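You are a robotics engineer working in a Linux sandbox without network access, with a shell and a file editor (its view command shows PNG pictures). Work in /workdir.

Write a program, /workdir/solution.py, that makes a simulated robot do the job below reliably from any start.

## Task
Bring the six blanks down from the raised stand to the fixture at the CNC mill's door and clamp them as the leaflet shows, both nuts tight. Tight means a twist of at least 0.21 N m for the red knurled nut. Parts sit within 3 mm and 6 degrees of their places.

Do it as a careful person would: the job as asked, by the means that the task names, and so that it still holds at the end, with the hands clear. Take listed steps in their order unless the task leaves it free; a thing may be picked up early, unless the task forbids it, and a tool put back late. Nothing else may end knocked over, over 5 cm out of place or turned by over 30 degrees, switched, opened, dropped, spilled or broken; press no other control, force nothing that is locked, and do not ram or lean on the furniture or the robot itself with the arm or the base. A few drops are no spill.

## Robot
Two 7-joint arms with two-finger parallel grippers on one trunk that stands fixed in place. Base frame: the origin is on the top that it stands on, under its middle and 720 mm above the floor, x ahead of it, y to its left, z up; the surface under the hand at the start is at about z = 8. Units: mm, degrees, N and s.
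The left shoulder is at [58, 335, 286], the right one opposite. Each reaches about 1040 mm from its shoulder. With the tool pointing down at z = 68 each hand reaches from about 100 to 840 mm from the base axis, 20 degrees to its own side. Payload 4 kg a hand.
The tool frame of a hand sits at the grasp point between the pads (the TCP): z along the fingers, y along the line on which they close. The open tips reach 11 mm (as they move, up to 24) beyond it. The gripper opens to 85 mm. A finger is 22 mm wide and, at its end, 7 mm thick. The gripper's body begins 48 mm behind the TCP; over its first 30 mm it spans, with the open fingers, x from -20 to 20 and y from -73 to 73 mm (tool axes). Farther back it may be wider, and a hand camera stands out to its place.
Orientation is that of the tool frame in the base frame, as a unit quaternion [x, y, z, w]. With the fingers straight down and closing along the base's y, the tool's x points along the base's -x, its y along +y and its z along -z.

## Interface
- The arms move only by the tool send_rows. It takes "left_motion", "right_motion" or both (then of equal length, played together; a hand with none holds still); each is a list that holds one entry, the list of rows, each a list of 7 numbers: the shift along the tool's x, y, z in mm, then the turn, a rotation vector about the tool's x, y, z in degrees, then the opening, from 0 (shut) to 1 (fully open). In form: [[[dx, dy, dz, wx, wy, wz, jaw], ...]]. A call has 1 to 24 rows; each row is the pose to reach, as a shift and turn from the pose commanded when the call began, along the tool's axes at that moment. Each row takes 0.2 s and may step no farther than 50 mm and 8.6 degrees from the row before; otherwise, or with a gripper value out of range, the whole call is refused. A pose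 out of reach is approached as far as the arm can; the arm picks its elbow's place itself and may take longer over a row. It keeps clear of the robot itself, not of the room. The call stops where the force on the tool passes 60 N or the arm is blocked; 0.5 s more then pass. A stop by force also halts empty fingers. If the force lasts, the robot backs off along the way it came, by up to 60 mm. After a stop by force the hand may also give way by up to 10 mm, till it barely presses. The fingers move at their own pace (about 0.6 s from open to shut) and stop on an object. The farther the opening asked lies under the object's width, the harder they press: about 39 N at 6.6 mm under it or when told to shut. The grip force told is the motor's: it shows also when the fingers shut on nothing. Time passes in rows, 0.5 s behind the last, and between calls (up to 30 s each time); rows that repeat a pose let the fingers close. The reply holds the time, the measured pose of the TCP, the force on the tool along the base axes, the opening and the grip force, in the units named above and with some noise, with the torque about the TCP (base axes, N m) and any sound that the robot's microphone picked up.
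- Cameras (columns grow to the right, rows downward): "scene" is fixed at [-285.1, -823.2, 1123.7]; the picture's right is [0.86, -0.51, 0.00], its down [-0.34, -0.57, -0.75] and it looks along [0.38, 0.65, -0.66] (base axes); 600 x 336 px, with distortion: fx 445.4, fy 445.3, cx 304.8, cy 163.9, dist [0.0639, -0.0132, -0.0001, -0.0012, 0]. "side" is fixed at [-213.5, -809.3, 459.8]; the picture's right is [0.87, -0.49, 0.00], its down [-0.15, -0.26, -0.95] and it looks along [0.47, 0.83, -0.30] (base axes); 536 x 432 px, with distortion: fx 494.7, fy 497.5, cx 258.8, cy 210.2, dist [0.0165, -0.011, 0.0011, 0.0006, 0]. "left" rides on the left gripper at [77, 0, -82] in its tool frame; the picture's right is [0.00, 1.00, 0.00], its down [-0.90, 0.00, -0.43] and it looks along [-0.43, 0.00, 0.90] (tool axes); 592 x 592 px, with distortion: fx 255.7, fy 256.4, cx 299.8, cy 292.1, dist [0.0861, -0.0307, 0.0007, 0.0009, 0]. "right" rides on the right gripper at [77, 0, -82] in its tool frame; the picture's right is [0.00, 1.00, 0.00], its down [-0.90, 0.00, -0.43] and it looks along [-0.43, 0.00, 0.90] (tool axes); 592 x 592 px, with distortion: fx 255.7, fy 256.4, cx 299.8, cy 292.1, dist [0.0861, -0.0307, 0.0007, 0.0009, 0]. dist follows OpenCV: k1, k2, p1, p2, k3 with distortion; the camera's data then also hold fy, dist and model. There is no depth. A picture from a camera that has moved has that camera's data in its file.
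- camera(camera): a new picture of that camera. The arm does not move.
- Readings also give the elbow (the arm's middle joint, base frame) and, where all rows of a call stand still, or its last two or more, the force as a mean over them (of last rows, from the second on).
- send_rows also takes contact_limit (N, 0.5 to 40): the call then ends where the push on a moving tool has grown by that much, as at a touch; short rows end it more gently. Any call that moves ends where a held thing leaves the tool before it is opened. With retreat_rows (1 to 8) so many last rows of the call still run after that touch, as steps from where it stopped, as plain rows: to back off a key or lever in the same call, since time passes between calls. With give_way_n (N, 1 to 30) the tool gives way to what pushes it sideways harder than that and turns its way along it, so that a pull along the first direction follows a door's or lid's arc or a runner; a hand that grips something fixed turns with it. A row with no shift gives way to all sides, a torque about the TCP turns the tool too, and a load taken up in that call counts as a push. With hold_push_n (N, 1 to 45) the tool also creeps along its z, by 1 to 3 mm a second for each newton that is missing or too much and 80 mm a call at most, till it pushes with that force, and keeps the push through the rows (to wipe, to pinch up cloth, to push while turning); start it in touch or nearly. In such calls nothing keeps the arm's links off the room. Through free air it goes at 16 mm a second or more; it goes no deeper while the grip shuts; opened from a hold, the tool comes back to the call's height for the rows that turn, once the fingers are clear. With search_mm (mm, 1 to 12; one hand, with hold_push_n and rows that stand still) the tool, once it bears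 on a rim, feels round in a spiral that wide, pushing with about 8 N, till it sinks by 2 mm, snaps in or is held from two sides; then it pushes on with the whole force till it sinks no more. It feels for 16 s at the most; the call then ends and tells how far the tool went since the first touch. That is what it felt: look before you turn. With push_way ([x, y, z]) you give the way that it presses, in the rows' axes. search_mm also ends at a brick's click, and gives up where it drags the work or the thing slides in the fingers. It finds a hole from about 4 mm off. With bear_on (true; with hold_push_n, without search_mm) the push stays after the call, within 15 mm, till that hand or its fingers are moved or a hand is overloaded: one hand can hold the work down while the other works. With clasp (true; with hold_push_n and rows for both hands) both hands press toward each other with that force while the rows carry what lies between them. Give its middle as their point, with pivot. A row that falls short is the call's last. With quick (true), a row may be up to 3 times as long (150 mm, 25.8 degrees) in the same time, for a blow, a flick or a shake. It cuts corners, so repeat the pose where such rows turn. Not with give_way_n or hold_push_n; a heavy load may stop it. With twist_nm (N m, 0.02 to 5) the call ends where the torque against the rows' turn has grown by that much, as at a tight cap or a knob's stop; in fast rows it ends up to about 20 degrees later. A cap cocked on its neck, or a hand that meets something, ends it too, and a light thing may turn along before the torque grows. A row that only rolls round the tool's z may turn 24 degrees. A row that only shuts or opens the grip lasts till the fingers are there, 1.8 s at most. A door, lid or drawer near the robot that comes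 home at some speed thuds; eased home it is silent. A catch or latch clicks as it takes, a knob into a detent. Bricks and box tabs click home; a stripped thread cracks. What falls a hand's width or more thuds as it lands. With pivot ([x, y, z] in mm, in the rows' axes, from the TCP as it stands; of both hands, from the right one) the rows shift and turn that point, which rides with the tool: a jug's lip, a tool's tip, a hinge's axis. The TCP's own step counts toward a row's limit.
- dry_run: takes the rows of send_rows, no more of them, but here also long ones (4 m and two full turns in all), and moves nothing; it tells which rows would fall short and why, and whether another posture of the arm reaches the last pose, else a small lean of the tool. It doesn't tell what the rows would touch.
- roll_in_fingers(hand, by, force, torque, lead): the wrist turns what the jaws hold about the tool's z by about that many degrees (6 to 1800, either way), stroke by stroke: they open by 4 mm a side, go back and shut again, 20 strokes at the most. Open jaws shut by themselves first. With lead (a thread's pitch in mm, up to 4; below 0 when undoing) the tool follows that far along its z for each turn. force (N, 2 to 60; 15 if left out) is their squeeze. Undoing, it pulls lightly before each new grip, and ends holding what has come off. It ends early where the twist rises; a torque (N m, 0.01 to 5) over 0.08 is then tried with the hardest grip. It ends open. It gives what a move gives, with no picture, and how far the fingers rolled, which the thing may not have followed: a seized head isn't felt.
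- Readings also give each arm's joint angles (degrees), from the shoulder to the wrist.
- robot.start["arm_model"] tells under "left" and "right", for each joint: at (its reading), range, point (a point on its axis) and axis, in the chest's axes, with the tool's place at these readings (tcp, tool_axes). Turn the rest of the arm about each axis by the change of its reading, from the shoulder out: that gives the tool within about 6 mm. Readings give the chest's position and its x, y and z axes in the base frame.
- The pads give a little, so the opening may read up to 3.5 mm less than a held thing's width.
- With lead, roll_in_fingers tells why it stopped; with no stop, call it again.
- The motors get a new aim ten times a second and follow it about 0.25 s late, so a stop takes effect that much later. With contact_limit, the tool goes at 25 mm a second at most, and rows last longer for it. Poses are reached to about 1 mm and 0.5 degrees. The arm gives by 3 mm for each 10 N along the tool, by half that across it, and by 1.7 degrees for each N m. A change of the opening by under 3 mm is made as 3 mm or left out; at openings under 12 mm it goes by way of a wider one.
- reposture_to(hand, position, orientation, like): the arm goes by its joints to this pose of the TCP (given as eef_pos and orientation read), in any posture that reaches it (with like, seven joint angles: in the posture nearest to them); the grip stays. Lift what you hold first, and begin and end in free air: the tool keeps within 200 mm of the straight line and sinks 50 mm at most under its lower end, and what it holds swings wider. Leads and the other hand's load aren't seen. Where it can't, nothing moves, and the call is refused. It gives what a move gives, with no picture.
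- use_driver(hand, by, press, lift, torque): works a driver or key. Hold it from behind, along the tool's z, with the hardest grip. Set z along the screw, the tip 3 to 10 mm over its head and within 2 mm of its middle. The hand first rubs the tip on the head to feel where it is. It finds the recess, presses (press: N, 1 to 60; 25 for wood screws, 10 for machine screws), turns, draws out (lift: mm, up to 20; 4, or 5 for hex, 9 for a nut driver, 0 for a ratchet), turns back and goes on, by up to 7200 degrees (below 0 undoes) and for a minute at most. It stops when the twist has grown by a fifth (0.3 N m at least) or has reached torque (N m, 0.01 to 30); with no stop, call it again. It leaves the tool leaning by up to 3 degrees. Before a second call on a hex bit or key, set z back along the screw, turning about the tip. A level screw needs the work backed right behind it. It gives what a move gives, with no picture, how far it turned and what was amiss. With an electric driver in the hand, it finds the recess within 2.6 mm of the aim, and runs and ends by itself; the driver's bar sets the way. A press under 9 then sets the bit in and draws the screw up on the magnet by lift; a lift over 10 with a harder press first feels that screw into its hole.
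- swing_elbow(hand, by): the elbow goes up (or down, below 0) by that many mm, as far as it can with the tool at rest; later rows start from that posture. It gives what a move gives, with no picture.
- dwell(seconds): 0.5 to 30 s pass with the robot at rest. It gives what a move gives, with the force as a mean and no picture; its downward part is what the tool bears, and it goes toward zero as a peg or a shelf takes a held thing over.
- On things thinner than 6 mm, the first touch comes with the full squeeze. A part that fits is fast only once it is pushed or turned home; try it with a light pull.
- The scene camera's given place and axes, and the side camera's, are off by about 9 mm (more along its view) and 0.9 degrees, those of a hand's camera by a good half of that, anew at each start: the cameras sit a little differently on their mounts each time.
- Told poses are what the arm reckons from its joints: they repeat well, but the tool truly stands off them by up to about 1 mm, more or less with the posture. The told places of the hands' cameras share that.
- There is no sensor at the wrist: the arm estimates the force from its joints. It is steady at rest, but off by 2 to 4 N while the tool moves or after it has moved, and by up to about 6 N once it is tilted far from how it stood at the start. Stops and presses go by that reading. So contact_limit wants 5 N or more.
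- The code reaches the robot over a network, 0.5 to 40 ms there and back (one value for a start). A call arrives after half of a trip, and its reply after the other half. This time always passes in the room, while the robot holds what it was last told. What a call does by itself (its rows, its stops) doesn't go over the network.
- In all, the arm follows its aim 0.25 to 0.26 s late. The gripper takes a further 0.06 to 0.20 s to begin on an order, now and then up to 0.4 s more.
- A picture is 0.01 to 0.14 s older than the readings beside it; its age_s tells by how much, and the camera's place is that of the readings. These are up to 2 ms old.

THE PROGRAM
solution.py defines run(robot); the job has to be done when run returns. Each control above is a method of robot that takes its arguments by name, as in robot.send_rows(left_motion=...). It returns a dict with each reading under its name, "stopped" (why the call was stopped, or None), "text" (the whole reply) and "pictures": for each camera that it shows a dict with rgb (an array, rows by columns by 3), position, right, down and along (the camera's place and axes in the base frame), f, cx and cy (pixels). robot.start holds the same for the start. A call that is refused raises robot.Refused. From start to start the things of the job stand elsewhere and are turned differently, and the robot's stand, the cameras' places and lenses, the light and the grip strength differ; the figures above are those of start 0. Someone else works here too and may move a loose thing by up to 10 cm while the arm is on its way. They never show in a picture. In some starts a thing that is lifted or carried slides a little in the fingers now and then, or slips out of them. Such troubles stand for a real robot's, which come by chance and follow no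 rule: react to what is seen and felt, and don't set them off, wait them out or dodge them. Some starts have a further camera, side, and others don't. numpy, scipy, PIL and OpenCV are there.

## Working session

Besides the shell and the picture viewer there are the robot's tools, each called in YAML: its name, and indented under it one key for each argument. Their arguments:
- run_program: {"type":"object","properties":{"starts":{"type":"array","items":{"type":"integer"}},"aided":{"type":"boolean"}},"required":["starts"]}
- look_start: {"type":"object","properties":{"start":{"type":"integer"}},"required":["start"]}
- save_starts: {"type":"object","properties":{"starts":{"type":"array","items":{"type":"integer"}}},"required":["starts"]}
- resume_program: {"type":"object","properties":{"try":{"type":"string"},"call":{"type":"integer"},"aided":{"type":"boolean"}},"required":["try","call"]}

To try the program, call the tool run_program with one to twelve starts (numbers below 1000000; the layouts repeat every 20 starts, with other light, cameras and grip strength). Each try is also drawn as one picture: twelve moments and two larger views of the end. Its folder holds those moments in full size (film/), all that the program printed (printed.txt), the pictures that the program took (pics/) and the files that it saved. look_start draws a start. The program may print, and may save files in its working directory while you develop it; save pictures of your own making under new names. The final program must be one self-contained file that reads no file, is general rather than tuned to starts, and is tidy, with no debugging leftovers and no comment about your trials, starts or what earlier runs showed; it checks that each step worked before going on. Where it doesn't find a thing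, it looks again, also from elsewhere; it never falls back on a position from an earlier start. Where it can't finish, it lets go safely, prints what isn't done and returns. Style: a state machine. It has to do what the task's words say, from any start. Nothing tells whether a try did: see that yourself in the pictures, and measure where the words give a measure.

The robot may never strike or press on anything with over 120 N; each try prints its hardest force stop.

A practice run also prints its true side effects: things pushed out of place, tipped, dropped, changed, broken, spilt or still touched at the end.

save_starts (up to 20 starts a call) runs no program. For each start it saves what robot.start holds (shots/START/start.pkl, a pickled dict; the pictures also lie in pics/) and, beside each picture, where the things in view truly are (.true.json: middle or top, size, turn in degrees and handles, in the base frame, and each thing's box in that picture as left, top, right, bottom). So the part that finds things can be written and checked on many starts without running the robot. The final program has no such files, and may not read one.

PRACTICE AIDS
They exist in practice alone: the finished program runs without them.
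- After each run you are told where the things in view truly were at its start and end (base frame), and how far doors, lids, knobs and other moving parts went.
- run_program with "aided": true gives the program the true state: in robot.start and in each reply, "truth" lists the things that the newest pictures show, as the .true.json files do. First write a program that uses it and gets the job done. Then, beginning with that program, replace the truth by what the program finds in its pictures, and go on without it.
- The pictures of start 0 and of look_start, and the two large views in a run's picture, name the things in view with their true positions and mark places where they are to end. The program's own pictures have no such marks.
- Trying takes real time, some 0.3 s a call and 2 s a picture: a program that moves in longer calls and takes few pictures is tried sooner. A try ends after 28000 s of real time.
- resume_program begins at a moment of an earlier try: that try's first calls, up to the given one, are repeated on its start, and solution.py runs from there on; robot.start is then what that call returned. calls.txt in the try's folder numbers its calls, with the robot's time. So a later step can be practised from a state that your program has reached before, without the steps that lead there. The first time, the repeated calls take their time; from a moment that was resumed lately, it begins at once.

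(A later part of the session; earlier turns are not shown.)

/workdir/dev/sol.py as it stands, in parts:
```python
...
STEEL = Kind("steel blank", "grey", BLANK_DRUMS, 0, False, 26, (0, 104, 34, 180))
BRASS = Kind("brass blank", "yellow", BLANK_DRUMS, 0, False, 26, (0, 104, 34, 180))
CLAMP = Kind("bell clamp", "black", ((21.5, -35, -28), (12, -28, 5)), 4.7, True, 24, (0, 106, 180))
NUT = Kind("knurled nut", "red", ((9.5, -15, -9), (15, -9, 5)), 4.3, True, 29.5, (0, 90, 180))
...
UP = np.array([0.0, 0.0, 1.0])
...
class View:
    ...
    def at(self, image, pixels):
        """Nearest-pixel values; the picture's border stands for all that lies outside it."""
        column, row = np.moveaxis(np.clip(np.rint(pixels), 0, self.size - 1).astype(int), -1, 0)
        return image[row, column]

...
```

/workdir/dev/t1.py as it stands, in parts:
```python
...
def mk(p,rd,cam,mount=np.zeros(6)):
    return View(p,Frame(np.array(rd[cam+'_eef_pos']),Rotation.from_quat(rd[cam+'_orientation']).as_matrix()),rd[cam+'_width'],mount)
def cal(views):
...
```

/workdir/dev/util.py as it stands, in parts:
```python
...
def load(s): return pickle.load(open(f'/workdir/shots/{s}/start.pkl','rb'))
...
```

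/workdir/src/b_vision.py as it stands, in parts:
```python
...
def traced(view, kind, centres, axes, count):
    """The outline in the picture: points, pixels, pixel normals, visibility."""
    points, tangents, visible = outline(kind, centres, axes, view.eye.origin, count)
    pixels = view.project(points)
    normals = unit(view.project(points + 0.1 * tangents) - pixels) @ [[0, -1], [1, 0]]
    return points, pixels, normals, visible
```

```bash
cd /workdir; cat src/b_vision.py; cat dev/t1.py dev/build.sh dev/util.py dev/base.py dev/mont.py
```

```text
# ---------------------------------------------------------------------------------------------
# Vision
# ---------------------------------------------------------------------------------------------


class View:
    """One hand-camera picture. `mount` is that camera's error on its mount (shift, turn)."""

    def __init__(self, picture, tool, opening, mount):
        self.rgb = np.asarray(picture["rgb"], np.float32)
        axes = np.column_stack([picture["right"], picture["down"], picture["along"]])
        self.told = Frame(np.array(picture["position"], float), Rotation.from_matrix(axes).as_matrix())
        self.focal = np.array([picture["f"], picture.get("fy", picture["f"])])
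        self.centre = np.array([picture["cx"], picture["cy"]])
        self.dist = np.array(picture.get("dist", np.zeros(5)), float)
        self.size = np.array(self.rgb.shape[1::-1])
        self.tool, self.opening = tool, opening
        self.tone = cv2.GaussianBlur(16 * np.sqrt(self.rgb + 8), (0, 0), 0.7)
        self.remount(mount)

    def remount(self, mount):
        turn = Rotation.from_rotvec(mount[3:], degrees=True).as_matrix()
        self.eye = Frame(self.told.out(mount[:3]), self.told.axes @ turn)

    def project(self, points):
        local = self.eye.into(points)
        x, y = np.moveaxis(local[..., :2] / np.maximum(local[..., 2:], 1.0), -1, 0)
        k1, k2, p1, p2, k3 = self.dist
        x, y = np.clip(x, -3, 3), np.clip(y, -3, 3)
        r2 = np.minimum(x * x + y * y, 3.0)
        gain = 1 + r2 * (k1 + r2 * (k2 + r2 * k3))
        bent = np.stack([x * gain + 2 * p1 * x * y + p2 * (r2 + 2 * x * x),
                         y * gain + p1 * (r2 + 2 * y * y) + 2 * p2 * x * y], -1)
        return bent * self.focal + self.centre

    def at(self, image, pixels):
        """Nearest-pixel values; the picture's border stands for all that lies outside it."""
        column, row = np.moveaxis(np.clip(np.rint(pixels), 0, self.size - 1).astype(int), -1, 0)
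        return image[row, column]

    @cached_property
    def open_area(self):
        """True where the picture shows the room and not the hand's own gripper."""
        area = np.zeros(self.rgb.shape[:2], np.uint8)
        area[3:-3, 3:-3] = 1
        tip, inner, outer, crank = finger_joints(self.opening)
        links = [(12, [tip + (-1, 1), tip + (9, 1), inner + (14, 8), inner + (-9, 0)]),
                 (20, [inner + (-6, 6), inner + (8, 6), (22, -77), (5, -77)]),
                 (14, [inner + (0, 12), outer + (8, 6), crank + (9, 0), (25, -77)]),
                 (22, [(0, -47), (20, -47), (40, -77), (0, -77)])]
        for side, (half, outline) in itertools.product((-1, 1), links):
            corners = [(x, side * y, z) for x in (-half, half) for y, z in outline]
            hull = cv2.convexHull(np.rint(self.project(self.tool.out(corners))).astype(np.int32))
            cv2.fillConvexPoly(area, hull, 0)
        return area.astype(bool)

    @cached_property
    def grain(self):
        """Each pixel's edge direction as a doubled angle (complex), near 1 long on a clear edge."""
        slope = (cv2.Sobel(self.tone, cv2.CV_32F, 1, 0) + 1j * cv2.Sobel(self.tone, cv2.CV_32F, 0, 1)) / 8
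        power = (np.abs(slope) ** 2).mean(-1)
        floor = 1.0 + 4 * np.median(power)
        return ((slope ** 2).mean(-1) / (power + floor)).astype(np.complex64)

    @cached_property
    def colours(self):
        """How far each pixel has each named colour, from 0 to 1."""
        smooth = cv2.GaussianBlur(self.rgb, (0, 0), 0.8)
        neutral = np.median(smooth[self.open_area], axis=0)
        r, g, b = np.moveaxis(smooth + 4, -1, 0)
        top = np.maximum(np.maximum(r, g), b)
        shares = {"red": np.clip(((r - g) / top - 1.5 * np.abs(g - b) / top - 0.08) * 8, 0, 1),
                  "yellow": np.clip(((np.minimum(r, g) - b) / top - 0.06) * 10, 0, 1),
                  "blue": np.clip(((b - g) / top - 0.12) * 12, 0, 1)}
        tinted = np.clip(sum(shares.values()), 0, 1)
        shares["black"] = np.clip((0.8 - g / neutral[1]) * 5, 0, 1) * (1 - tinted)
        shares["grey"] = np.clip((g / neutral[1] - 0.35) * 6, 0, 1) * (1 - tinted)
        return shares

    def from_above(self, image, corner, size, height):
        """The image as a 1 mm map of a level plane: rows along y, columns along x."""
        y, x = np.mgrid[:size[1], :size[0]]
        pixels = self.project(np.stack([x + corner[0], y + corner[1], np.full(x.shape, height)], -1))
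        flat = cv2.remap(image, pixels.astype(np.float32), None, cv2.INTER_LINEAR,
                         borderMode=cv2.BORDER_REPLICATE)
        return flat, self.at(self.open_area, pixels)

    def nearest_edges(self, pixels, normals, reach, rising=False):
        """Offset along each normal to the best edge within reach, and that edge's weight."""
        steps = np.arange(-reach - 1.0, reach + 1.01, 0.5)
        spots = pixels[:, None] + steps[:, None] * normals[:, None]
        profile = np.stack([map_coordinates(self.tone[..., c], [spots[..., 1], spots[..., 0]],
                                            order=1, mode="nearest") for c in range(3)], -1)
        slope = profile[:, 2:] - profile[:, :-2]
        strength = slope.mean(-1) if rising else np.sqrt((slope ** 2).mean(-1))
        before, here, after = strength[:, :-2], strength[:, 1:-1], strength[:, 2:]
        steps = steps[2:-2]
        merit = np.where((here >= before) & (here > after), here, 0) * np.exp(-(steps / reach) ** 2)
        best = np.arange(len(pixels)), merit.argmax(1)
        bend = np.minimum(before[best] - 2 * here[best] + after[best], -1e-6)
        offset = steps[best[1]] + np.clip(0.25 * (before[best] - after[best]) / bend, -0.3, 0.3)
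        found = np.maximum(merit[best], 0)
        return offset, found ** 2 / (found ** 2 + 9)


def pocket_centres(fixture):
    return fixture.out(np.column_stack([POCKETS, np.full(len(POCKETS), PLATE_TOP)]))


def spot_fixture(view):
    """Rough (x, y, z, yaw) of the fixture from the pattern of its pockets, or None."""
    corner = view.eye.origin[:2] - 550
    flat, seen = view.from_above(view.tone.mean(-1), corner, (1100, 1100), PLATE_TOP)
    flat = cv2.GaussianBlur(flat, (0, 0), 1.0)
    slopes = [cv2.Sobel(flat, cv2.CV_32F, 1, 0) / 8, cv2.Sobel(flat, cv2.CV_32F, 0, 1) / 8]
    scale = seen / (np.hypot(*slopes) + 1.5)
    y, x = np.mgrid[-18:19, -18:19]
    radius = np.maximum(np.hypot(x, y), 1)
    ring = np.exp(-0.5 * ((radius - RIM_RADIUS) / 0.9) ** 2)
    roundness = sum(cv2.filter2D(slope * scale, -1, ring * outward / radius / ring.sum())
                    for slope, outward in zip(slopes, (x, y)))
    rows, columns = np.nonzero((roundness == maximum_filter(roundness, 21)) & (roundness > 0.25))
    strongest = np.argsort(-roundness[rows, columns])[:16]
    peaks = (columns + corner[0] + 1j * (rows + corner[1]))[strongest]
    pattern = POCKETS @ (1, 1j)
    best, most = None, 4.0
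    for a, b in itertools.permutations(peaks, 2):
        for i, j in itertools.combinations(pattern, 2):
            factor = (b - a) / (j - i)
            if 0.85 < abs(factor) < 1.18:
                misses = np.abs((a + factor * (pattern - i))[:, None] - peaks).min(1)
                matched = np.maximum(1 - (misses / 7) ** 2, 0).sum()
                if matched > most:
                    best, most = (a - factor * i, factor), matched
    if best is None:
        return None
    middle, factor = best
    top = view.eye.origin + (np.array([middle.real, middle.imag, PLATE_TOP]) - view.eye.origin) / abs(factor)
    return np.array([*(top - PLATE_TOP * UP), np.degrees(np.angle(factor))])


def measure_rim(view, centre):
    """The pixel at which the middle of the pocket near `centre` shows, or None."""
    outward = direction(np.arange(0, 360, 7.5), 90.0)
    centre, radius = centre.copy(), RIM_RADIUS
    for reach in (4, 3, 2, 2):
        rim = centre + radius * outward
        pixels = view.project(rim)
        normals = unit(view.project(rim + 0.1 * np.cross(outward, UP)) - pixels) @ [[0, -1], [1, 0]]
        offset, weight = view.nearest_edges(pixels, normals, reach, rising=True)
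        weight *= view.at(view.open_area, pixels)
        effect = np.column_stack([((view.project(rim + step) - pixels) * normals).sum(1)
                                  for step in ((1, 0, 0), (0, 1, 0), outward)])
        change, miss = robust_solve(effect, offset, weight, np.zeros(3), np.array([5, 5, 0.5]))
        centre[:2] += change[:2]
        radius += change[2]
    if np.mean((weight > 0.3) & (np.abs(miss) < 0.7)) < 0.65 or abs(radius - RIM_RADIUS) > 1.2:
        return None
    return view.project(centre)


def robust_solve(effect, offset, weight, drift, spread):
    """The step that explains the edge offsets, heeding outliers little. `drift` is how far the
    unknowns already are from their prior, and `spread` how far they may be."""
    trust = weight
    for tolerance in (2.0, 1.0, 0.7, 0.7, 0.7):
        normal = effect.T @ (effect * trust[:, None]) + np.diag(spread ** -2.0)
        change = np.linalg.solve(normal, effect.T @ (trust * offset) - drift / spread ** 2)
        miss = offset - effect @ change
        trust = weight / (1 + (miss / tolerance) ** 2)
    return change, miss


def calibrate(sightings, guess):
    """Solves for a camera's mount error and the fixture's place together.
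    sightings: (view, pocket numbers, pixels). Returns mount, (x, y, z, yaw), typical miss in px."""
    def misses(unknown):
        centres = pocket_centres(Frame.level(*unknown[6:]))
        rows = []
        for view, numbers, pixels in sightings:
            view.remount(unknown[:6])
            rows.append((view.project(centres[numbers]) - pixels).ravel())
        return np.concatenate(rows + [unknown[:6] / (8, 8, 20, 0.8, 0.8, 0.8), unknown[8:9] / 0.5])

    result = least_squares(misses, np.concatenate([np.zeros(6), guess]), loss="soft_l1")
    return result.x[:6], result.x[6:], np.sqrt(np.mean(misses(result.x)[:-7] ** 2))


def outline(kind, centres, axes, eye, count):
    """Points and tangents along the edges of parts at the given poses, and which of them the part
    itself leaves in sight of the eye. Arrays are (poses, points, ...)."""
    centres, axes = centres[:, None], axes[:, None]
    eye_height = ((eye - centres) * axes).sum(-1)
    aside = eye - centres - eye_height[..., None] * axes
    eye_range = np.maximum(np.linalg.norm(aside, axis=-1), 1e-6)
    basis = np.concatenate([unit(aside), np.cross(axes, unit(aside)), axes], 1)

    circles = [(r, h) for r, *ends in kind.drums for h in ends]
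    circles += [(kind.bore, h) for h in (kind.foot, kind.drums[-1][2]) if kind.bore]
    radii, heights, angles, straight = [], [], [], []
    for r, h in circles:
        if not any(wider > r > kind.bore and h in ends for wider, *ends in kind.drums):
            for angle in np.linspace(0, 2 * np.pi, max(8, int(count * r / 15)), endpoint=False):
                radii.append(r), heights.append(h), straight.append(False)
                angles.append(np.full_like(eye_range, angle))
    for (r, low, high), side in itertools.product(kind.drums, (-1, 1)):
        for h in np.linspace(low, high, int((high - low) * count / 120) + 2)[1:-1]:
            radii.append(r), heights.append(h), straight.append(True)
            angles.append(side * np.arccos(np.minimum(r / eye_range, 1)))
    radii, straight, angles = np.array(radii), np.array(straight), np.concatenate(angles, 1)
    x, y, z = radii * np.cos(angles), radii * np.sin(angles), np.broadcast_to(heights, angles.shape)

    visible = ~straight | (eye_range > radii + 0.2 * np.abs(eye_height))
    dx, dy, dz = eye_range - x, -y, eye_height - z + 1e-6
    closest = -(x * dx + y * dy) / (dx * dx + dy * dy + 1e-9)
    for r, low, high in kind.drums:
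        first, last = np.sort([(low + 0.05 - z) / dz, (high - 0.05 - z) / dz], axis=0)
        along = np.clip(closest, np.maximum(first, 0), last)
        visible &= (last <= 0) | (np.hypot(x + along * dx, y + along * dy) > r - 0.05)
    tangents = np.where(straight[:, None], UP, np.stack([-np.sin(angles), np.cos(angles), 0 * x], -1))
    return centres + np.stack([x, y, z], -1) @ basis, tangents @ basis, visible


def traced(view, kind, centres, axes, count):
    """The outline in the picture: points, pixels, pixel normals, visibility."""
    points, tangents, visible = outline(kind, centres, axes, view.eye.origin, count)
    pixels = view.project(points)
    normals = unit(view.project(points + 0.1 * tangents) - pixels) @ [[0, -1], [1, 0]]
    return points, pixels, normals, visible
from sol import *
import sol, pickle, time
from util import load, truth
np.set_printoptions(suppress=True,precision=2,linewidth=200)
def mk(p,rd,cam,mount=np.zeros(6)):
    return View(p,Frame(np.array(rd[cam+'_eef_pos']),Rotation.from_quat(rd[cam+'_orientation']).as_matrix()),rd[cam+'_width'],mount)
def cal(views):
    S=[]
    for v in views:
        f=spot_fixture(v); print(f)
        if f is None: continue
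        g=f
        px=[measure_rim(v,c) for c in pocket_centres(Frame.level(*f))]
        n=[i for i in range(6) if px[i] is not None]; print(n)
        if n: S.append((v,n,np.array([px[i] for i in n])))
    return calibrate(S,g)
if __name__=='__main__':
    for s in range(20):
        d=load(s); t=time.time()
        print(s,truth(s)[0]['centre'][1]-343,[spot_fixture(mk(d['pictures'][c],d,c)) for c in('left','right')],round(time.time()-t,2))
    L=pickle.load(open('../runs/004_start16/log.pkl','rb'))
    print(cal([mk(r['pictures'][cam],rd,cam) for tag,cam,r,rd in L if tag=='cal']))
    L=pickle.load(open('../runs/005_start16/log.pkl','rb'))
    print(np.mean([mk(r['pictures'][cam],rd,cam).tool.into(r['pictures'][cam]['position']) for tag,cam,r,rd in L],0))
#!/bin/bash
cd /workdir; cat src/[a-y]_*.py > dev/sol.py
import pickle, json, numpy as np, cv2
from scipy.spatial.transform import Rotation as Rot
def load(s): return pickle.load(open(f'/workdir/shots/{s}/start.pkl','rb'))
def truth(s): return json.load(open(f'/workdir/shots/{s}/pics/000_left.true.json'))['things']
def K(p): return np.array([[p['f'],0,p['cx']],[0,p['fy'],p['cy']],[0,0,1.]])
def RW(p): return np.array([p['right'],p['down'],p['along']]).T
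def ray(p,uv):
    n=cv2.undistortPoints(np.array(uv,float).reshape(-1,1,2),K(p),np.array(p['dist'],float)).reshape(-1,2)
    return np.c_[n,np.ones(len(n))]@RW(p).T
def onz(p,uv,z):
    r=ray(p,uv); c=np.array(p['position'])
    return c+r*((z-c[2])/r[:,2:3])
import numpy as np, cv2, pickle, time
from scipy.spatial.transform import Rotation as Rot

DOWN = np.diag([-1.0, 1.0, -1.0])
def rz(a): return Rot.from_euler('z', a, degrees=True).as_matrix()
def ry(a): return Rot.from_euler('y', a, degrees=True).as_matrix()
def rx(a): return Rot.from_euler('x', a, degrees=True).as_matrix()
np.set_printoptions(suppress=True,linewidth=200)
def att(yaw, lean=0.0):
    return rz(yaw) @ ry(lean) @ DOWN
LOG=[]
class Arm:
    def __init__(s, robot, side):
        s.robot, s.side = robot, side
        s.read(robot.start); s.cp, s.cR = s.p.copy(), s.R.copy(); s.jaw = min(1,s.width/85)
    def read(s, r):
        s.r=r
        s.p=np.array(r[s.side+'_eef_pos'],float); s.R=Rot.from_quat(r[s.side+'_orientation']).as_matrix()
        s.width=r[s.side+'_width']; s.F=np.array(r[s.side+'_ft_force']); s.T=np.array(r[s.side+'_wrist_torque']); s.q=np.array(r[s.side+'_joint angles'])
    def rows(s, poses, **kw):
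        rows=[[*map(float,s.cR.T@(p-s.cp)), *map(float,Rot.from_matrix(s.cR.T@R).as_rotvec(degrees=True)), float(j)] for p,R,j in poses]
        t0=time.time()
        r=s.robot.send_rows(**{s.side+'_motion':[rows]}, **kw); s.read(r)
        s.cp,s.cR,s.jaw=poses[-1]
        err=s.p-s.cp; ea=Rot.from_matrix(s.R@s.cR.T).as_rotvec(degrees=True)
        print(f"{s.side} t={r['t']} n={len(rows)} p={s.p} err={err.round(2)} ea={ea.round(2)} F={s.F} T={s.T} w={s.width} g={r[s.side+'_grip_force']} q={s.q} stop={r['stopped']}")
        extra=[l for l in r['text'].split('\n') if not l.startswith(('t:','left_','right_','chest','left joints','right joints'))]
        if extra: print('   TEXT',extra)
        if r['stopped'] or np.linalg.norm(err)>8: s.cp,s.cR=s.p.copy(),s.R.copy()
        return r
    def move(s, p=None, R=None, jaw=None, step=35, astep=7, hold=0, **kw):
        p=s.cp if p is None else np.array(p,float); R=s.cR if R is None else R; jaw=s.jaw if jaw is None else jaw
        w=Rot.from_matrix(R@s.cR.T).as_rotvec()
        n=max(1,int(np.ceil(max(np.linalg.norm(p-s.cp)/step, np.degrees(np.linalg.norm(w))/astep))))
        poses=[(s.cp+(p-s.cp)*k/n, Rot.from_rotvec(w*k/n).as_matrix()@s.cR, jaw) for k in range(1,n+1)]
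        poses+=[poses[-1]]*hold
        for i in range(0,len(poses),24):
            r=s.rows(poses[i:i+24],**kw)
            if r['stopped']: break
        return r
    def go(s,g,yaw,lean,gz=12,**kw):
        R=att(yaw,lean); return s.move(np.array(g,float)-R[:,2]*gz,R,**kw)
    def snap(s, tag='', cam=None):
        cam=cam or s.side
        r=s.robot.camera(camera=cam)
        LOG.append((tag,cam,r,{k:v for k,v in s.r.items() if k!='pictures'}))
        return r['pictures'][cam]
def dump():
    pickle.dump(LOG,open('log.pkl','wb'))

def tr(name):
    for t in LOG[-1][2].get('truth',[]):
        if name in t['name']: print('      TRUTH',t['name'],t['centre'],t['yaw'],t['tilt'])
import sys, cv2, numpy as np
# usage: mont.py out cols scale rot files...
out,cols,sc,rot=sys.argv[1],int(sys.argv[2]),float(sys.argv[3]),int(sys.argv[4])
ims=[]
for f in sys.argv[5:]:
    crop=None
    if '@' in f: f,c=f.split('@'); crop=[int(x) for x in c.split(',')]
    im=cv2.imread(f)
    if crop: im=im[crop[1]:crop[3],crop[0]:crop[2]]
    if rot: im=cv2.rotate(im,cv2.ROTATE_180)
    im=cv2.resize(im,None,fx=sc,fy=sc,interpolation=cv2.INTER_CUBIC if sc>1 else cv2.INTER_AREA)
    cv2.putText(im,f.split('/')[-1][:-4],(4,14),0,0.5,(0,0,255),1)
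    ims.append(im)
H=max(i.shape[0] for i in ims); W=max(i.shape[1] for i in ims)
rows=(len(ims)+cols-1)//cols
c=np.zeros((rows*H,cols*W,3),np.uint8)
for k,i in enumerate(ims): c[k//cols*H:k//cols*H+i.shape[0],k%cols*W:k%cols*W+i.shape[1]]=i
cv2.imwrite(out,c)
```

View /workdir/start0/pics/000_scene.png

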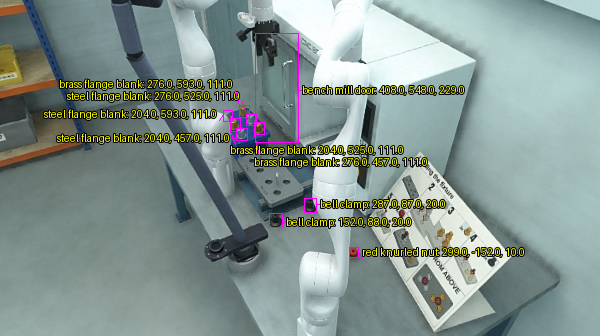

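```bash
cd /workdir; ls runs/004_start16 runs/004_start16/pics runs/005_start16/pics runs/003_start6/pics runs/006_start16/pics runs/007_start16/pics; cat dev/geo1.py dev/geo2.py; ls v pics
```

```text
runs/003_start6/pics:
000_left.json
000_left.png
000_right.json
000_right.png
000_scene.json
000_scene.png
000_side.json
000_side.png
003_right.json
003_right.png
004_right.json
004_right.png
006_right.json
006_right.png
009_right.json
009_right.png
011_right.json
011_right.png
014_right.json
014_right.png
016_right.json
016_right.png
019_right.json
019_right.png
021_right.json
021_right.png
023_right.json
023_right.png
024_side.json
024_side.png
027_right.json
027_right.png
029_right.json
029_right.png
031_right.json
031_right.png
035_left.json
035_left.png
037_left.json
037_left.png
040_left.json
040_left.png
042_left.json
042_left.png
043_side.json
043_side.png

runs/004_start16:
calls.txt
film
film.png
log.pkl
pics
printed.txt
solution.py

runs/004_start16/pics:
000_left.json
000_left.png
000_right.json
000_right.png
000_scene.json
000_scene.png
000_side.json
000_side.png
004_left.json
004_left.png
007_left.json
007_left.png
009_left.json
009_left.png
012_left.json
012_left.png
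014_left.json
014_left.png
016_left.json
016_left.png
019_left.json
019_left.png
021_left.json
021_left.png
025_left.json
025_left.png
027_left.json
027_left.png
030_left.json
030_left.png
035_left.json
035_left.png
040_left.json
040_left.png
043_left.json
043_left.png
047_left.json
047_left.png
049_left.json
049_left.png
052_left.json
052_left.png
056_left.json
056_left.png
058_left.json
058_left.png
061_left.json
061_left.png
064_left.json
064_left.png
067_left.json
067_left.png
073_left.json
073_left.png
075_left.json
075_left.png
077_left.json
077_left.png
081_left.json
081_left.png
083_left.json
083_left.png
090_left.json
090_left.png
092_left.json
092_left.png
094_left.json
094_left.png
098_left.json
098_left.png
101_left.json
101_left.png
107_left.json
107_left.png
109_left.json
109_left.png
111_left.json
111_left.png
115_left.json
115_left.png
117_left.json
117_left.png
123_left.json
123_left.png
125_left.json
125_left.png
128_left.json
128_left.png
131_left.json
131_left.png

runs/005_start16/pics:
136_right.json
136_right.png
138_right.json
138_right.png
140_right.json
140_right.png
142_right.json
142_right.png
145_right.json
145_right.png
148_right.json
148_right.png
153_right.json
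153_right.png
155_right.json
155_right.png
158_right.json
158_right.png
161_right.json
161_right.png
163_right.json
163_right.png
166_right.json
166_right.png
171_right.json
171_right.png
173_right.json
173_right.png
176_right.json
176_right.png
180_right.json
180_right.png
183_right.json
183_right.png
187_right.json
187_right.png
190_right.json
190_right.png
192_right.json
192_right.png

runs/006_start16/pics:
193_right.json
193_right.png
198_right.json
198_right.png
201_right.json
201_right.png
206_right.json
206_right.png
208_right.json
208_right.png
211_right.json
211_right.png
214_right.json
214_right.png
217_right.json
217_right.png
220_right.json
220_right.png
223_right.json
223_right.png
226_right.json
226_right.png
229_right.json
229_right.png

runs/007_start16/pics:
230_right.json
230_right.png
235_right.json
235_right.png
238_right.json
238_right.png
245_right.json
245_right.png
247_right.json
247_right.png
249_right.json
249_right.png
255_right.json
255_right.png
260_right.json
260_right.png
270_right.json
270_right.png
288_right.json
288_right.png
306_right.json
306_right.png
324_right.json
324_right.png
342_right.json
342_right.png
360_right.json
360_right.png
366_right.json
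366_right.png
371_right.json
371_right.png
376_right.json
376_right.png
381_right.json
381_right.png
386_right.json
386_right.png
392_right.json
392_right.png
397_right.json
397_right.png
402_right.json
402_right.png
407_right.json
407_right.png
from util import *
from scipy.optimize import least_squares
from scipy.ndimage import map_coordinates, gaussian_filter
LOG=pickle.load(open('../runs/003_start6/log.pkl','rb'))
names=[3,4,6,9,11,14,16,19,21,23,24,27,29,31,35,37,40,42,43]
P={n:l[2]['pictures'][l[1]] for n,l in zip(names,LOG)}
def proj(p,c,X):
    R=RW(p)@Rot.from_rotvec(np.radians(c[3:])).as_matrix(); C=p['position']+RW(p)@c[:3]
    Y=(np.asarray(X,float).reshape(-1,3)-C)@R
    return cv2.projectPoints(Y,np.zeros(3),np.zeros(3),K(p),np.array(p['dist'],float))[0].reshape(-1,2)
# pockets: B outer, B inner, B apex, S inner, S outer, S apex ; screws: 6..9 ; stud tips 10,11
obs={19:{0:(325,288),1:(323,332),2:(280,311),3:(321,375),4:(320,408),5:(283,392),6:(359,268),7:(258,268),8:(345,423),9:(270,423),10:(313,340),11:(310,428),12:(297,128),13:(427,186),14:(464,261),15:(162,220)},
21:{0:(336.5,220),1:(332,290.5),2:(271,257.5),3:(328,352),4:(326,398),5:(277,376),6:(386,184),7:(238,185),8:(357,417),9:(260,417),10:(316.5,283),13:(487,64),14:(530,188),15:(91,114)},
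23:{1:(354.5,77.5),3:(340.5,204),4:(334,272.5),5:(271.5,241.5),8:(367.5,295.7),9:(253.5,294.5),11:(317,283)},
29:{12:(306.8,318.5),13:(524,374.3)},
31:{12:(323.3,310.5),13:(502.5,315.7),14:(505,340),10:(320,425.5)},
40:{4:(276,273),3:(279,319),5:(325,296),1:(281,358),0:(283,386),2:(317,372),8:(236,253),9:(351,252),11:(293,334)},
42:{4:(266.3,182.3),3:(273,250.5),5:(334.8,220.3),1:(279,302),0:(282,335),2:(325,319),8:(209,144),9:(376,143),11:(290,263.5)}}
X0=np.array([(185,255,75),(185,318,75),(241,287,75),(185,390,75),(185,453,75),(241,422,75),(150,230,75),(280,230,75),(150,480,75),(280,480,75),(204,287,140),(204,422,140),(227,93,40),(82,147,20),(16,236,20),(378,181,40)],float)
def res(x):
    c={'r':x[:6],'l':x[6:12]}; X=x[12:].reshape(-1,3); r=[]
    for n,o in obs.items():
        k=list(o); r.append((proj(P[n],c['l' if n>33 else 'r'],X[k])-np.array([o[i] for i in k])).ravel())
    r.append((X[12:]-X0[12:]).ravel()*1); r.append(x[:12]/np.tile([5,5,15,.6,.6,.6],2)*.5)
    return np.concatenate(r)
s=least_squares(res,np.r_[np.zeros(12),X0.ravel()])
if __name__=='__main__':
    np.set_printoptions(suppress=True,precision=2)
    print(s.x[:12]); print(s.x[12:].reshape(-1,3)); print(np.std(s.fun))
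    print(P[3]['position'],P[4]['position'],P[3]['along'],P[4]['along'], LOG[0][2]['truth'][:2] if isinstance(LOG[0][2]['truth'],list) else LOG[0][2]['truth'])
    print({t['tilt'] for k in range(20) for t in truth(k) if 'tilt' in t})
from geo1 import *
np.set_printoptions(suppress=True,precision=1)
d=load(6); P[0]=d['pictures']['right']; P[100]=d['pictures']['left']
c={'r':s.x[:6],'l':s.x[6:12]}
def cc(n): return np.zeros(6) if n in(24,43) else c['l' if n>33 else 'r']
def tri(name,o,z=None,x=None,y=None,X0=(300,200,50)):
    def r(X):
        out=[(proj(P[n],cc(n),X)[0]-uv) for n,uv in o.items()]
        if z is not None: out.append([X[2]-z])
        if x is not None: out.append([X[0]-x])
        if y is not None: out.append([X[1]-y])
        return np.concatenate(out)
    q=least_squares(r,X0); print(name,q.x,np.abs(q.fun).max().round(1))
if __name__=='__main__':
  tri('estop face',{0:(406,285),16:(286,464)})
  tri('mill corner low',{0:(314,261),16:(243,340),27:(88,191)})
  tri('panel corner',{0:(335,289),16:(243,405)})
  tri('panel corner2',{0:(443,289),16:(299,446),27:(66,392),19:(54,231)})
  tri('rail end',{0:(412,251),16:(309,388),27:(139,321),19:(148,222),21:(73,122)})
  tri('base corner near',{16:(480,275),27:(381,329),19:(380,240),21:(410,162)})
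  tri('base corner far',{0:(428,238),19:(170,240),21:(115,161)})
  tri('base corner near +y',{40:(212,215),42:(174,94)})
  tri('base corner far +y',{40:(456,212),42:(528,88)})
  tri('runner end',{19:(377,280),21:(408,213)})
  tri('runner end2',{19:(375,294),21:(405,236)})
  tri('bracket corner',{16:(492,112),27:(462,150)})
  tri('leaflet corner',{0:(306,267),16:(235,338),27:(74,178)})
  tri('pole foot',{27:(428,120)},z=20)
  tri('plate corner',{21:(229,167)},z=67.5);tri('plate corner',{21:(397,167)},z=67.5);tri('plate corner',{21:(223,178)},z=67.5);tri('plate corner',{21:(403,178)},z=67.5)
  tri('plate corner',{42:(200,122)},z=67.5);tri('plate corner',{42:(387,121)},z=67.5)
  tri('stand',{37:(184,108)},z=100);tri('stand',{37:(177,122)},z=100);tri('stand',{37:(418,120)},z=100);tri('stand',{40:(240,215)},z=100)
  tri('stand screw',{37:(197.5,129.5),35:(244,207)});tri('stand screw',{37:(397,127.5),35:(356,205.5)});tri('stand screw',{40:(247.5,203.5),42:(205,12.5)});tri('stand screw',{40:(403.5,201.5),42:(490,9)})
  tri('mill top',{24:(0,64)},x=420);tri('mill top',{24:(188,76)},x=420);tri('door top',{24:(22,115)},x=400);tri('door top',{24:(125,110)},x=400);tri('handle',{24:(142,135)},x=371);tri('handle',{24:(143,226)},x=371)
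  P[200]=d['pictures']['side']
  cc=lambda n:np.zeros(6)
  for nm,uv in dict(tip=(240,320),box=(157,82),box2=(157,146),cam=(429,105),cam2=(408,143),cam3=(394,85),body=(188,40),body2=(322,40)).items():
    tri(nm,{200:(190+uv[0]/2.6,uv[1]/2.6)},y=680 if nm!='tip' else 727)
  for nm,uv in dict(pole=(358,218),pole2=(412,0),br=(336,232),br2=(392,228),foot=(369,250)).items(): tri(nm,{200:uv},y=0)
  tri('table edge',{200:(366,400)},z=0)
pics:

v:
a.png
b.png
c.png
left0.png
left1.png
left2.png
left3.png
right0.png
right1.png
right2.png
right3.png
scene0.png
scene1.png
scene2.png
scene3.png
side0.png
side1.png
side2.png
side3.png
```

```bash
cd /workdir; cat dev/ex2.py dev/ex3.py dev/ex4.py dev/ex5.py dev/ex6.py
```

```text
def run(robot):
    L,R=Arm(robot,'left'),Arm(robot,'right')
    T=robot.start['truth']
    steel=[np.array(t['centre']) for t in T if 'steel' in t['name']]; brass=[np.array(t['centre']) for t in T if 'brass' in t['name']]
    off=steel[0][1]-593
    F=np.array([213,249+off])
    pk=lambda s:[F+[0,s*65.5]+36*np.array([np.cos(a),np.sin(a)]) for a in np.radians([-120,0,120])]
    try:
        R.move([250,R.p[1],R.p[2]]); R.go([240,-30,300],0,0)
        L.go([240,520+off,330],0,0,hold=1); L.snap('cal')
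        L.go([220,480+off,250],-90,-15,hold=1); L.snap('cal')
        L.go([240,440+off,230],-170,0,hold=1); L.snap('cal')
        L.go([220,380+off,200],110,20,hold=1); L.snap('cal')
        L.go([220,290+off,190],55,25,hold=1); L.snap('cal')
        for i,(b,p) in enumerate(zip(steel+brass,pk(1)+pk(-1))):
            t=25
            L.go([b[0],b[1],185],100,t,jaw=46/85,hold=1); L.snap('pre')
            L.go([b[0],b[1],123.5],100,t,step=15)
            if i==0: L.snap('at')
            L.move(jaw=0,hold=1); 
            if i<2: L.snap('grip'); tr('blank')
            L.go([b[0],b[1],182],100,t,step=15)
            # choose heading
            best=None
            for psi in range(-20,110,5):
                w=p+322*np.sin(np.radians(t))*np.array([np.cos(np.radians(psi)),np.sin(np.radians(psi))])
                if np.linalg.norm(w-[60,330])>250: best=psi
            print('psi',best,p)
            L.go([p[0],p[1],182],best,t,hold=1); L.snap('carry')
            L.go([p[0],p[1],110],best,t,step=20,hold=1); L.snap('over'); tr('blank')
            if i==0:
                for dx in (3,2,1.3):
                    L.go([p[0],p[1]+dx,108],best,t)
                    L.go([p[0],p[1]+dx,88],best,t,step=3,contact_limit=8); L.snap('in'); tr('steel')
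                    L.go([p[0],p[1],110],best,t)
            L.go([p[0],p[1],88],best,t,step=3,contact_limit=8); L.snap('in'); tr('blank')
            L.move(jaw=38/85,hold=1)
            L.go([p[0],p[1],182],best,t,step=20,hold=1); L.snap('placed'); tr('blank')
        L.go([200,650,300],100,0)
    finally: dump()
def run(robot):
    L,R=Arm(robot,'left'),Arm(robot,'right')
    studs=[np.array([213,416.]),np.array([213,284.])]
    try:
        R.go([230,150,280],0,0,hold=1); R.snap('cal')
        R.go([240,200,230],-50,10,hold=1); R.snap('cal')
        R.go([220,290,200],-95,25,hold=1); R.snap('cal')
        for c,p in zip([(242,162),(317,83)],studs):
            t=20; psi=-90
            R.go([*c,170],psi,t,jaw=50/85,hold=1); R.snap('pre')
            R.go([*c,85],psi,t,hold=1); R.snap('pre')
            R.go([*c,36],psi,t,step=15,gz=16)
            R.move(jaw=0,hold=1); R.snap('grip'); tr('clamp')
            R.go([*c,175],psi,t,gz=16)
            R.go([*p,175],psi,t,gz=16); 
            R.go([*p,163],psi,t,gz=16,hold=1); R.snap('over'); tr('clamp')
            R.go([*p,104],psi,t,gz=16,step=4,contact_limit=12); R.snap('in'); tr('clamp')
            R.move(jaw=28/85,hold=1)
            R.go([*p,175],psi,t,gz=16,hold=1); R.snap('placed'); tr('clamp')
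        c=(167,166); p=studs[1]; t=0; psi=-90
        R.go([*c,170],psi,t,jaw=50/85,hold=1)
        R.go([*c,70],psi,t,hold=1); R.snap('pre')
        R.go([*c,13],psi,t,step=15,gz=16)
        R.move(jaw=0,hold=1); R.snap('grip'); tr('nut')
        R.go([*c,160],psi,t,gz=16)
        R.go([*p,160],psi,t,gz=16); 
        R.go([*p,142],psi,t,gz=16,hold=1); R.snap('over'); tr('nut')
        R.go([*p,120],psi,t,gz=16,step=2,contact_limit=8); R.snap('in'); tr('nut')
        for k in range(8):
            r=robot.roll_in_fingers(hand='right',by=360,force=20,torque=0.35,lead=1.25)
            R.read(r); print(r['t'],R.p,R.F,R.T,R.width,R.q,[l for l in r['text'].split('\n') if not l.startswith(('t:','left_','right_','chest'))])
            R.snap('roll'); tr('nut')
            if 'twist' in r['text'] or r['stopped']: break
    finally: dump()
def run(robot):
    L,R=Arm(robot,'left'),Arm(robot,'right')
    studs=[np.array([213,416.]),np.array([213,284.])]
    try:
        c=(232,-25); p=studs[1]; t=0; psi=-90
        R.go([*p,170],psi,t)
        R.go([*c,170],psi,t,jaw=50/85,hold=1)
        R.go([*c,70],psi,t,hold=1); R.snap('pre')
        R.go([*c,13],psi,t,step=15,gz=16)
        R.move(jaw=0,hold=1); R.snap('grip'); tr('nut')
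        R.go([*c,160],psi,t,gz=16)
        R.go([*p,160],psi,t,gz=16); 
        R.go([*p,142],psi,t,gz=16,hold=1); R.snap('over'); tr('nut')
        R.go([*p,125],psi,t,gz=16,step=2,contact_limit=12); R.snap('in'); tr('nut')
        for k in range(12):
            r=robot.roll_in_fingers(hand='right',by=360,force=20,torque=0.35,lead=1.25)
            R.read(r); print(r['t'],R.p,R.F,R.T,R.width,R.q,[l for l in r['text'].split('\n') if not l.startswith(('t:','left_','right_','chest'))])
            R.snap('roll'); tr('nut')
            if r['stopped']: break
    finally: dump()
def run(robot):
    L,R=Arm(robot,'left'),Arm(robot,'right')
    studs=[np.array([213,416.]),np.array([213,284.])]
    try:
        c=(87,178); p=studs[0]; t=20; psi=-75
        R.move(R.p+[0,0,60])
        R.go([200,200,190],psi,t)
        R.go([*c,170],psi,t,jaw=50/85,hold=1)
        R.go([*c,70],psi,t,hold=1); R.snap('pre')
        R.go([*c,14.5],psi,t,step=15,gz=16)
        R.move(jaw=0,hold=1); R.snap('grip'); tr('nut')
        R.go([*c,160],psi,t,gz=16)
        R.go([213,200,160],psi,t,gz=16)
        R.go([*p,160],-50,t,gz=16); 
        rows=[]
        for a in range(-60,-190,-10):
            Rr=att(a,t); rows.append([*map(float,R.cR.T@(np.array([*p,160])-Rr[:,2]*16-R.cp)),*map(float,Rot.from_matrix(R.cR.T@Rr).as_rotvec(degrees=True)),0])
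        d=robot.dry_run(right_motion=[rows]); print({k:v for k,v in d.items() if k!='truth'})
        d=robot.dry_run(right_motion=[rows[:2]]); print({k:v for k,v in d.items() if k!='truth'})
        psi=-50
        R.go([*p,142],psi,t,gz=16,hold=1); R.snap('over'); tr('nut')
        R.go([*p,133],psi,t,gz=16,step=2,hold=2); R.snap('in'); tr('nut')
        z=133
        for k in range(34):
            z-=1.25*80/360
            R.go([*p,z],-130,t,gz=16,astep=8.2,hold=2)
            tz=R.T[2]
            if k<3 or k%4==0 or k>24: R.snap('s'); tr('nut')
            R.move(jaw=38/85)
            R.go([*p,z],-50,t,gz=16,astep=8.2)
            R.move(jaw=0)
    finally: dump()
def run(robot):
    import io,contextlib
    L,R=Arm(robot,'left'),Arm(robot,'right')
    p=np.array([213.3,416.3]); t=20; z=127.3
    def yaw(): return np.degrees(np.arctan2(-R.R[0,1],R.R[1,1]))
    def q(tag,f):
        with contextlib.redirect_stdout(io.StringIO()): r=f()
        R.read(r)
        if r['stopped']: R.cp,R.cR=R.p.copy(),R.R.copy()
        n=[(x['yaw'],x['centre'][2]) for x in r.get('truth',[]) if 'nut' in x['name'] and x['centre'][1]>400]
        print(tag,r['t'],round(yaw(),1),R.T,R.F,R.width,r['right_grip_force'],n,(r['stopped'] or '')[:75],[l for l in r['text'].split('\n') if not l.startswith(('t:','left','right','chest','stopped'))])
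    R.snap('x')
    for a in range(-46,-100,-3):
        q('step',lambda:R.go([*p,z],a,t,gz=16,jaw=0))
    q('dwell',lambda:robot.dwell(seconds=1)); q('dwell',lambda:robot.dwell(seconds=1))
    for tw in (0.25,0.35,0.45,0.55,0.7):
        q('open',lambda:R.move(jaw=38/85))
        q('back',lambda:R.go([*p,z],-55,t,gz=16))
        q('shut',lambda:R.move(jaw=0))
        q(f'tw{tw}',lambda:R.go([*p,z],-100,t,gz=16,astep=2,twist_nm=tw))
    q('open',lambda:R.move(jaw=38/85))
    for tw in (0.1,0.15,0.2,0.25,0.3):
        q('back',lambda:R.go([*p,z],-55,t,gz=16))
        q(f'air{tw}',lambda:R.go([*p,z],-120,t,gz=16,astep=3,twist_nm=tw))
    R.snap('x');tr('nut')
```

```bash
cd /workdir; R4=runs/004_start16/pics; R5=runs/005_start16/pics; python3 dev/mont.py v/a.png 4 0.7 0 $R4/004_left.png $R4/009_left.png $R4/012_left.png $R4/016_left.png $R4/025_left.png $R4/027_left.png $R4/131_left.png $R5/136_right.png $R5/145_right.png $R5/153_right.png $R5/176_right.png runs/006_start16/pics/206_right.png
```

```text
(no output)
```

View /workdir/v/a.png

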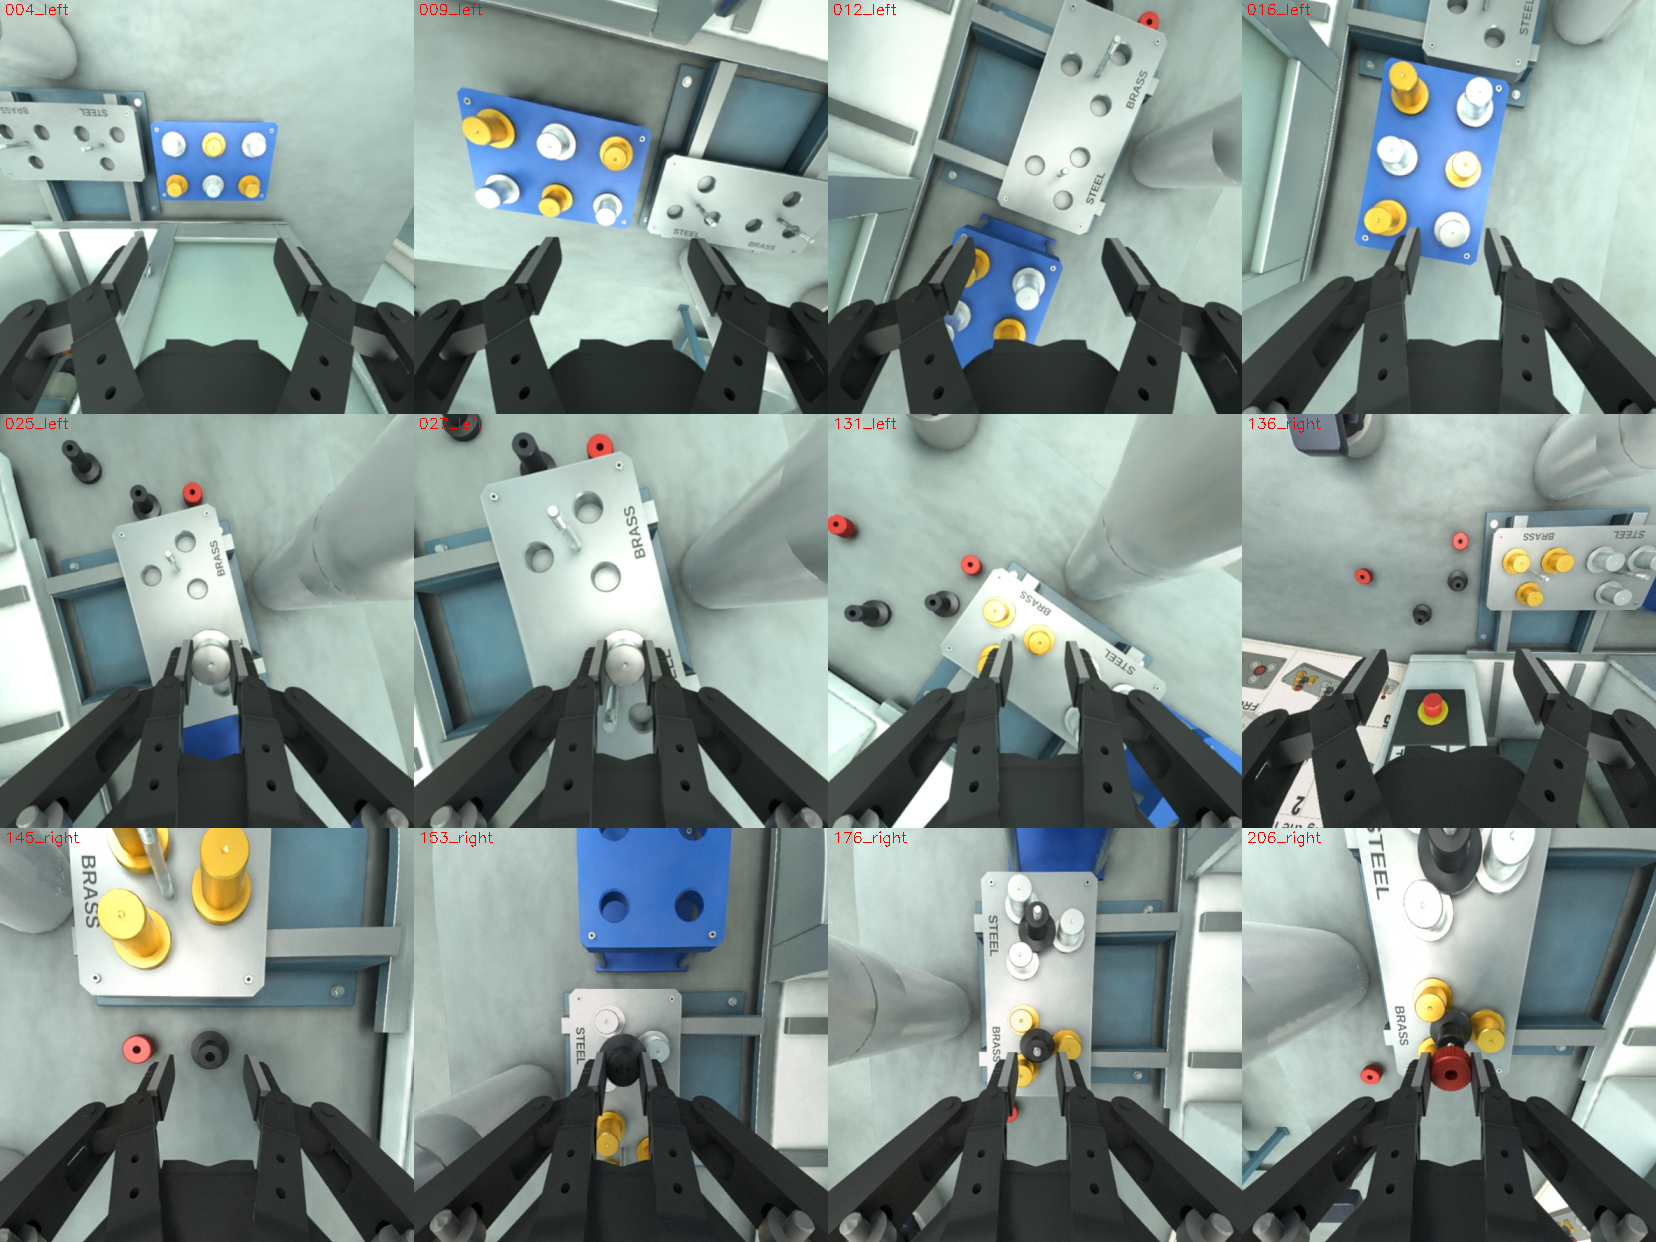

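```bash
cd /workdir; bash dev/build.sh; cat > dev/t2.py <<'E'
from t1 import *
def logs(run): return pickle.load(open(f'../runs/{run}/log.pkl','rb'))
KIND={'steel':(STEEL,11),'brass':(BRASS,11),'bell ':(CLAMP,15),'red k':(NUT,5)}
def parts(tr):
    out=[]
    for t in tr:
        if t['name'][:5] in KIND:
            k,h=KIND[t['name'][:5]]; out.append((k,np.array(t['centre'])+h*UP,t))
    return out
def crop(v,kind,c,a,half=None,sc=None):
    pts,px,nr,vis=traced(v,kind,c[None],a[None],60)
    m=px[0].mean(0); half=half or np.abs(px[0]-m).max()*1.3; sc=200/half
    M=np.array([[sc,0,200-sc*m[0]],[0,sc,200-sc*m[1]]])
    im=cv2.warpAffine(np.clip(v.rgb,0,255).astype(np.uint8)[...,::-1].copy(),M,(400,400),flags=cv2.INTER_CUBIC)
    if kind is CLAMP: im=(255*(im/255.)**0.55).astype(np.uint8)
    for p,o in zip(px[0][vis[0]],v.at(v.open_area,px[0][vis[0]])):
        q=M@[*p,1]; cv2.circle(im,(int(round(q[0])),int(round(q[1]))),1,(0,255,0) if o else (255,0,255),-1)
    return im
def sheet(ims,f,cols=4):
    while len(ims)%cols: ims=ims+[ims[0]*0]
    cv2.imwrite(f,np.vstack([np.hstack(ims[i:i+cols]) for i in range(0,len(ims),cols)]))
if __name__=='__main__':
    L=logs('004_start16')
    print(L[0][2]['truth'][:2])
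    m,f,e=cal([mk(r['pictures'][cam],rd,cam) for tag,cam,r,rd in L if tag=='cal']); print(m,f,e)
    ims=[]
    for i in (5,6,8,9):
        tag,cam,r,rd=L[i]; v=mk(r['pictures'][cam],rd,cam,m)
        P=sorted(parts(r['truth']),key=lambda p:np.linalg.norm(p[1]-v.eye.origin))
        for k,c,t in P[:3 if i<7 else 1]: ims.append(crop(v,k,c,UP))
    sheet(ims,'../v/a.png')
E
cd dev; python3 t2.py
```

```text
[{'name': 'steel flange blank', 'centre': [204.0, 693.0, 111.0], 'size': [40.0, 40.0, 46.0], 'yaw': -90.0, 'tilt': 0, 'foot_top_z': [88.0, 134.0]}, {'name': 'steel flange blank', 'centre': [204.0, 557.0, 111.0], 'size': [40.0, 40.0, 46.0], 'yaw': -90.0, 'tilt': 0, 'foot_top_z': [88.0, 134.0]}]
[210.06 351.61  -4.43  -0.6 ]
[0, 1, 2, 4, 5]
[211.22 348.35  -7.66  -0.78]
[1, 2]
[210.95 351.08  -5.64  -0.68]
[0, 1, 2, 3, 4, 5]
[212.24 349.83  -5.64  -0.94]
[0, 1, 2, 4, 5]
[211.79 349.13  -7.5   -0.45]
[0, 1, 2, 3, 4, 5]
[-0.74  1.09 -5.03 -0.26  0.19 -0.44] [212.92 351.05  -0.08   0.06] 0.22375875425056027
```

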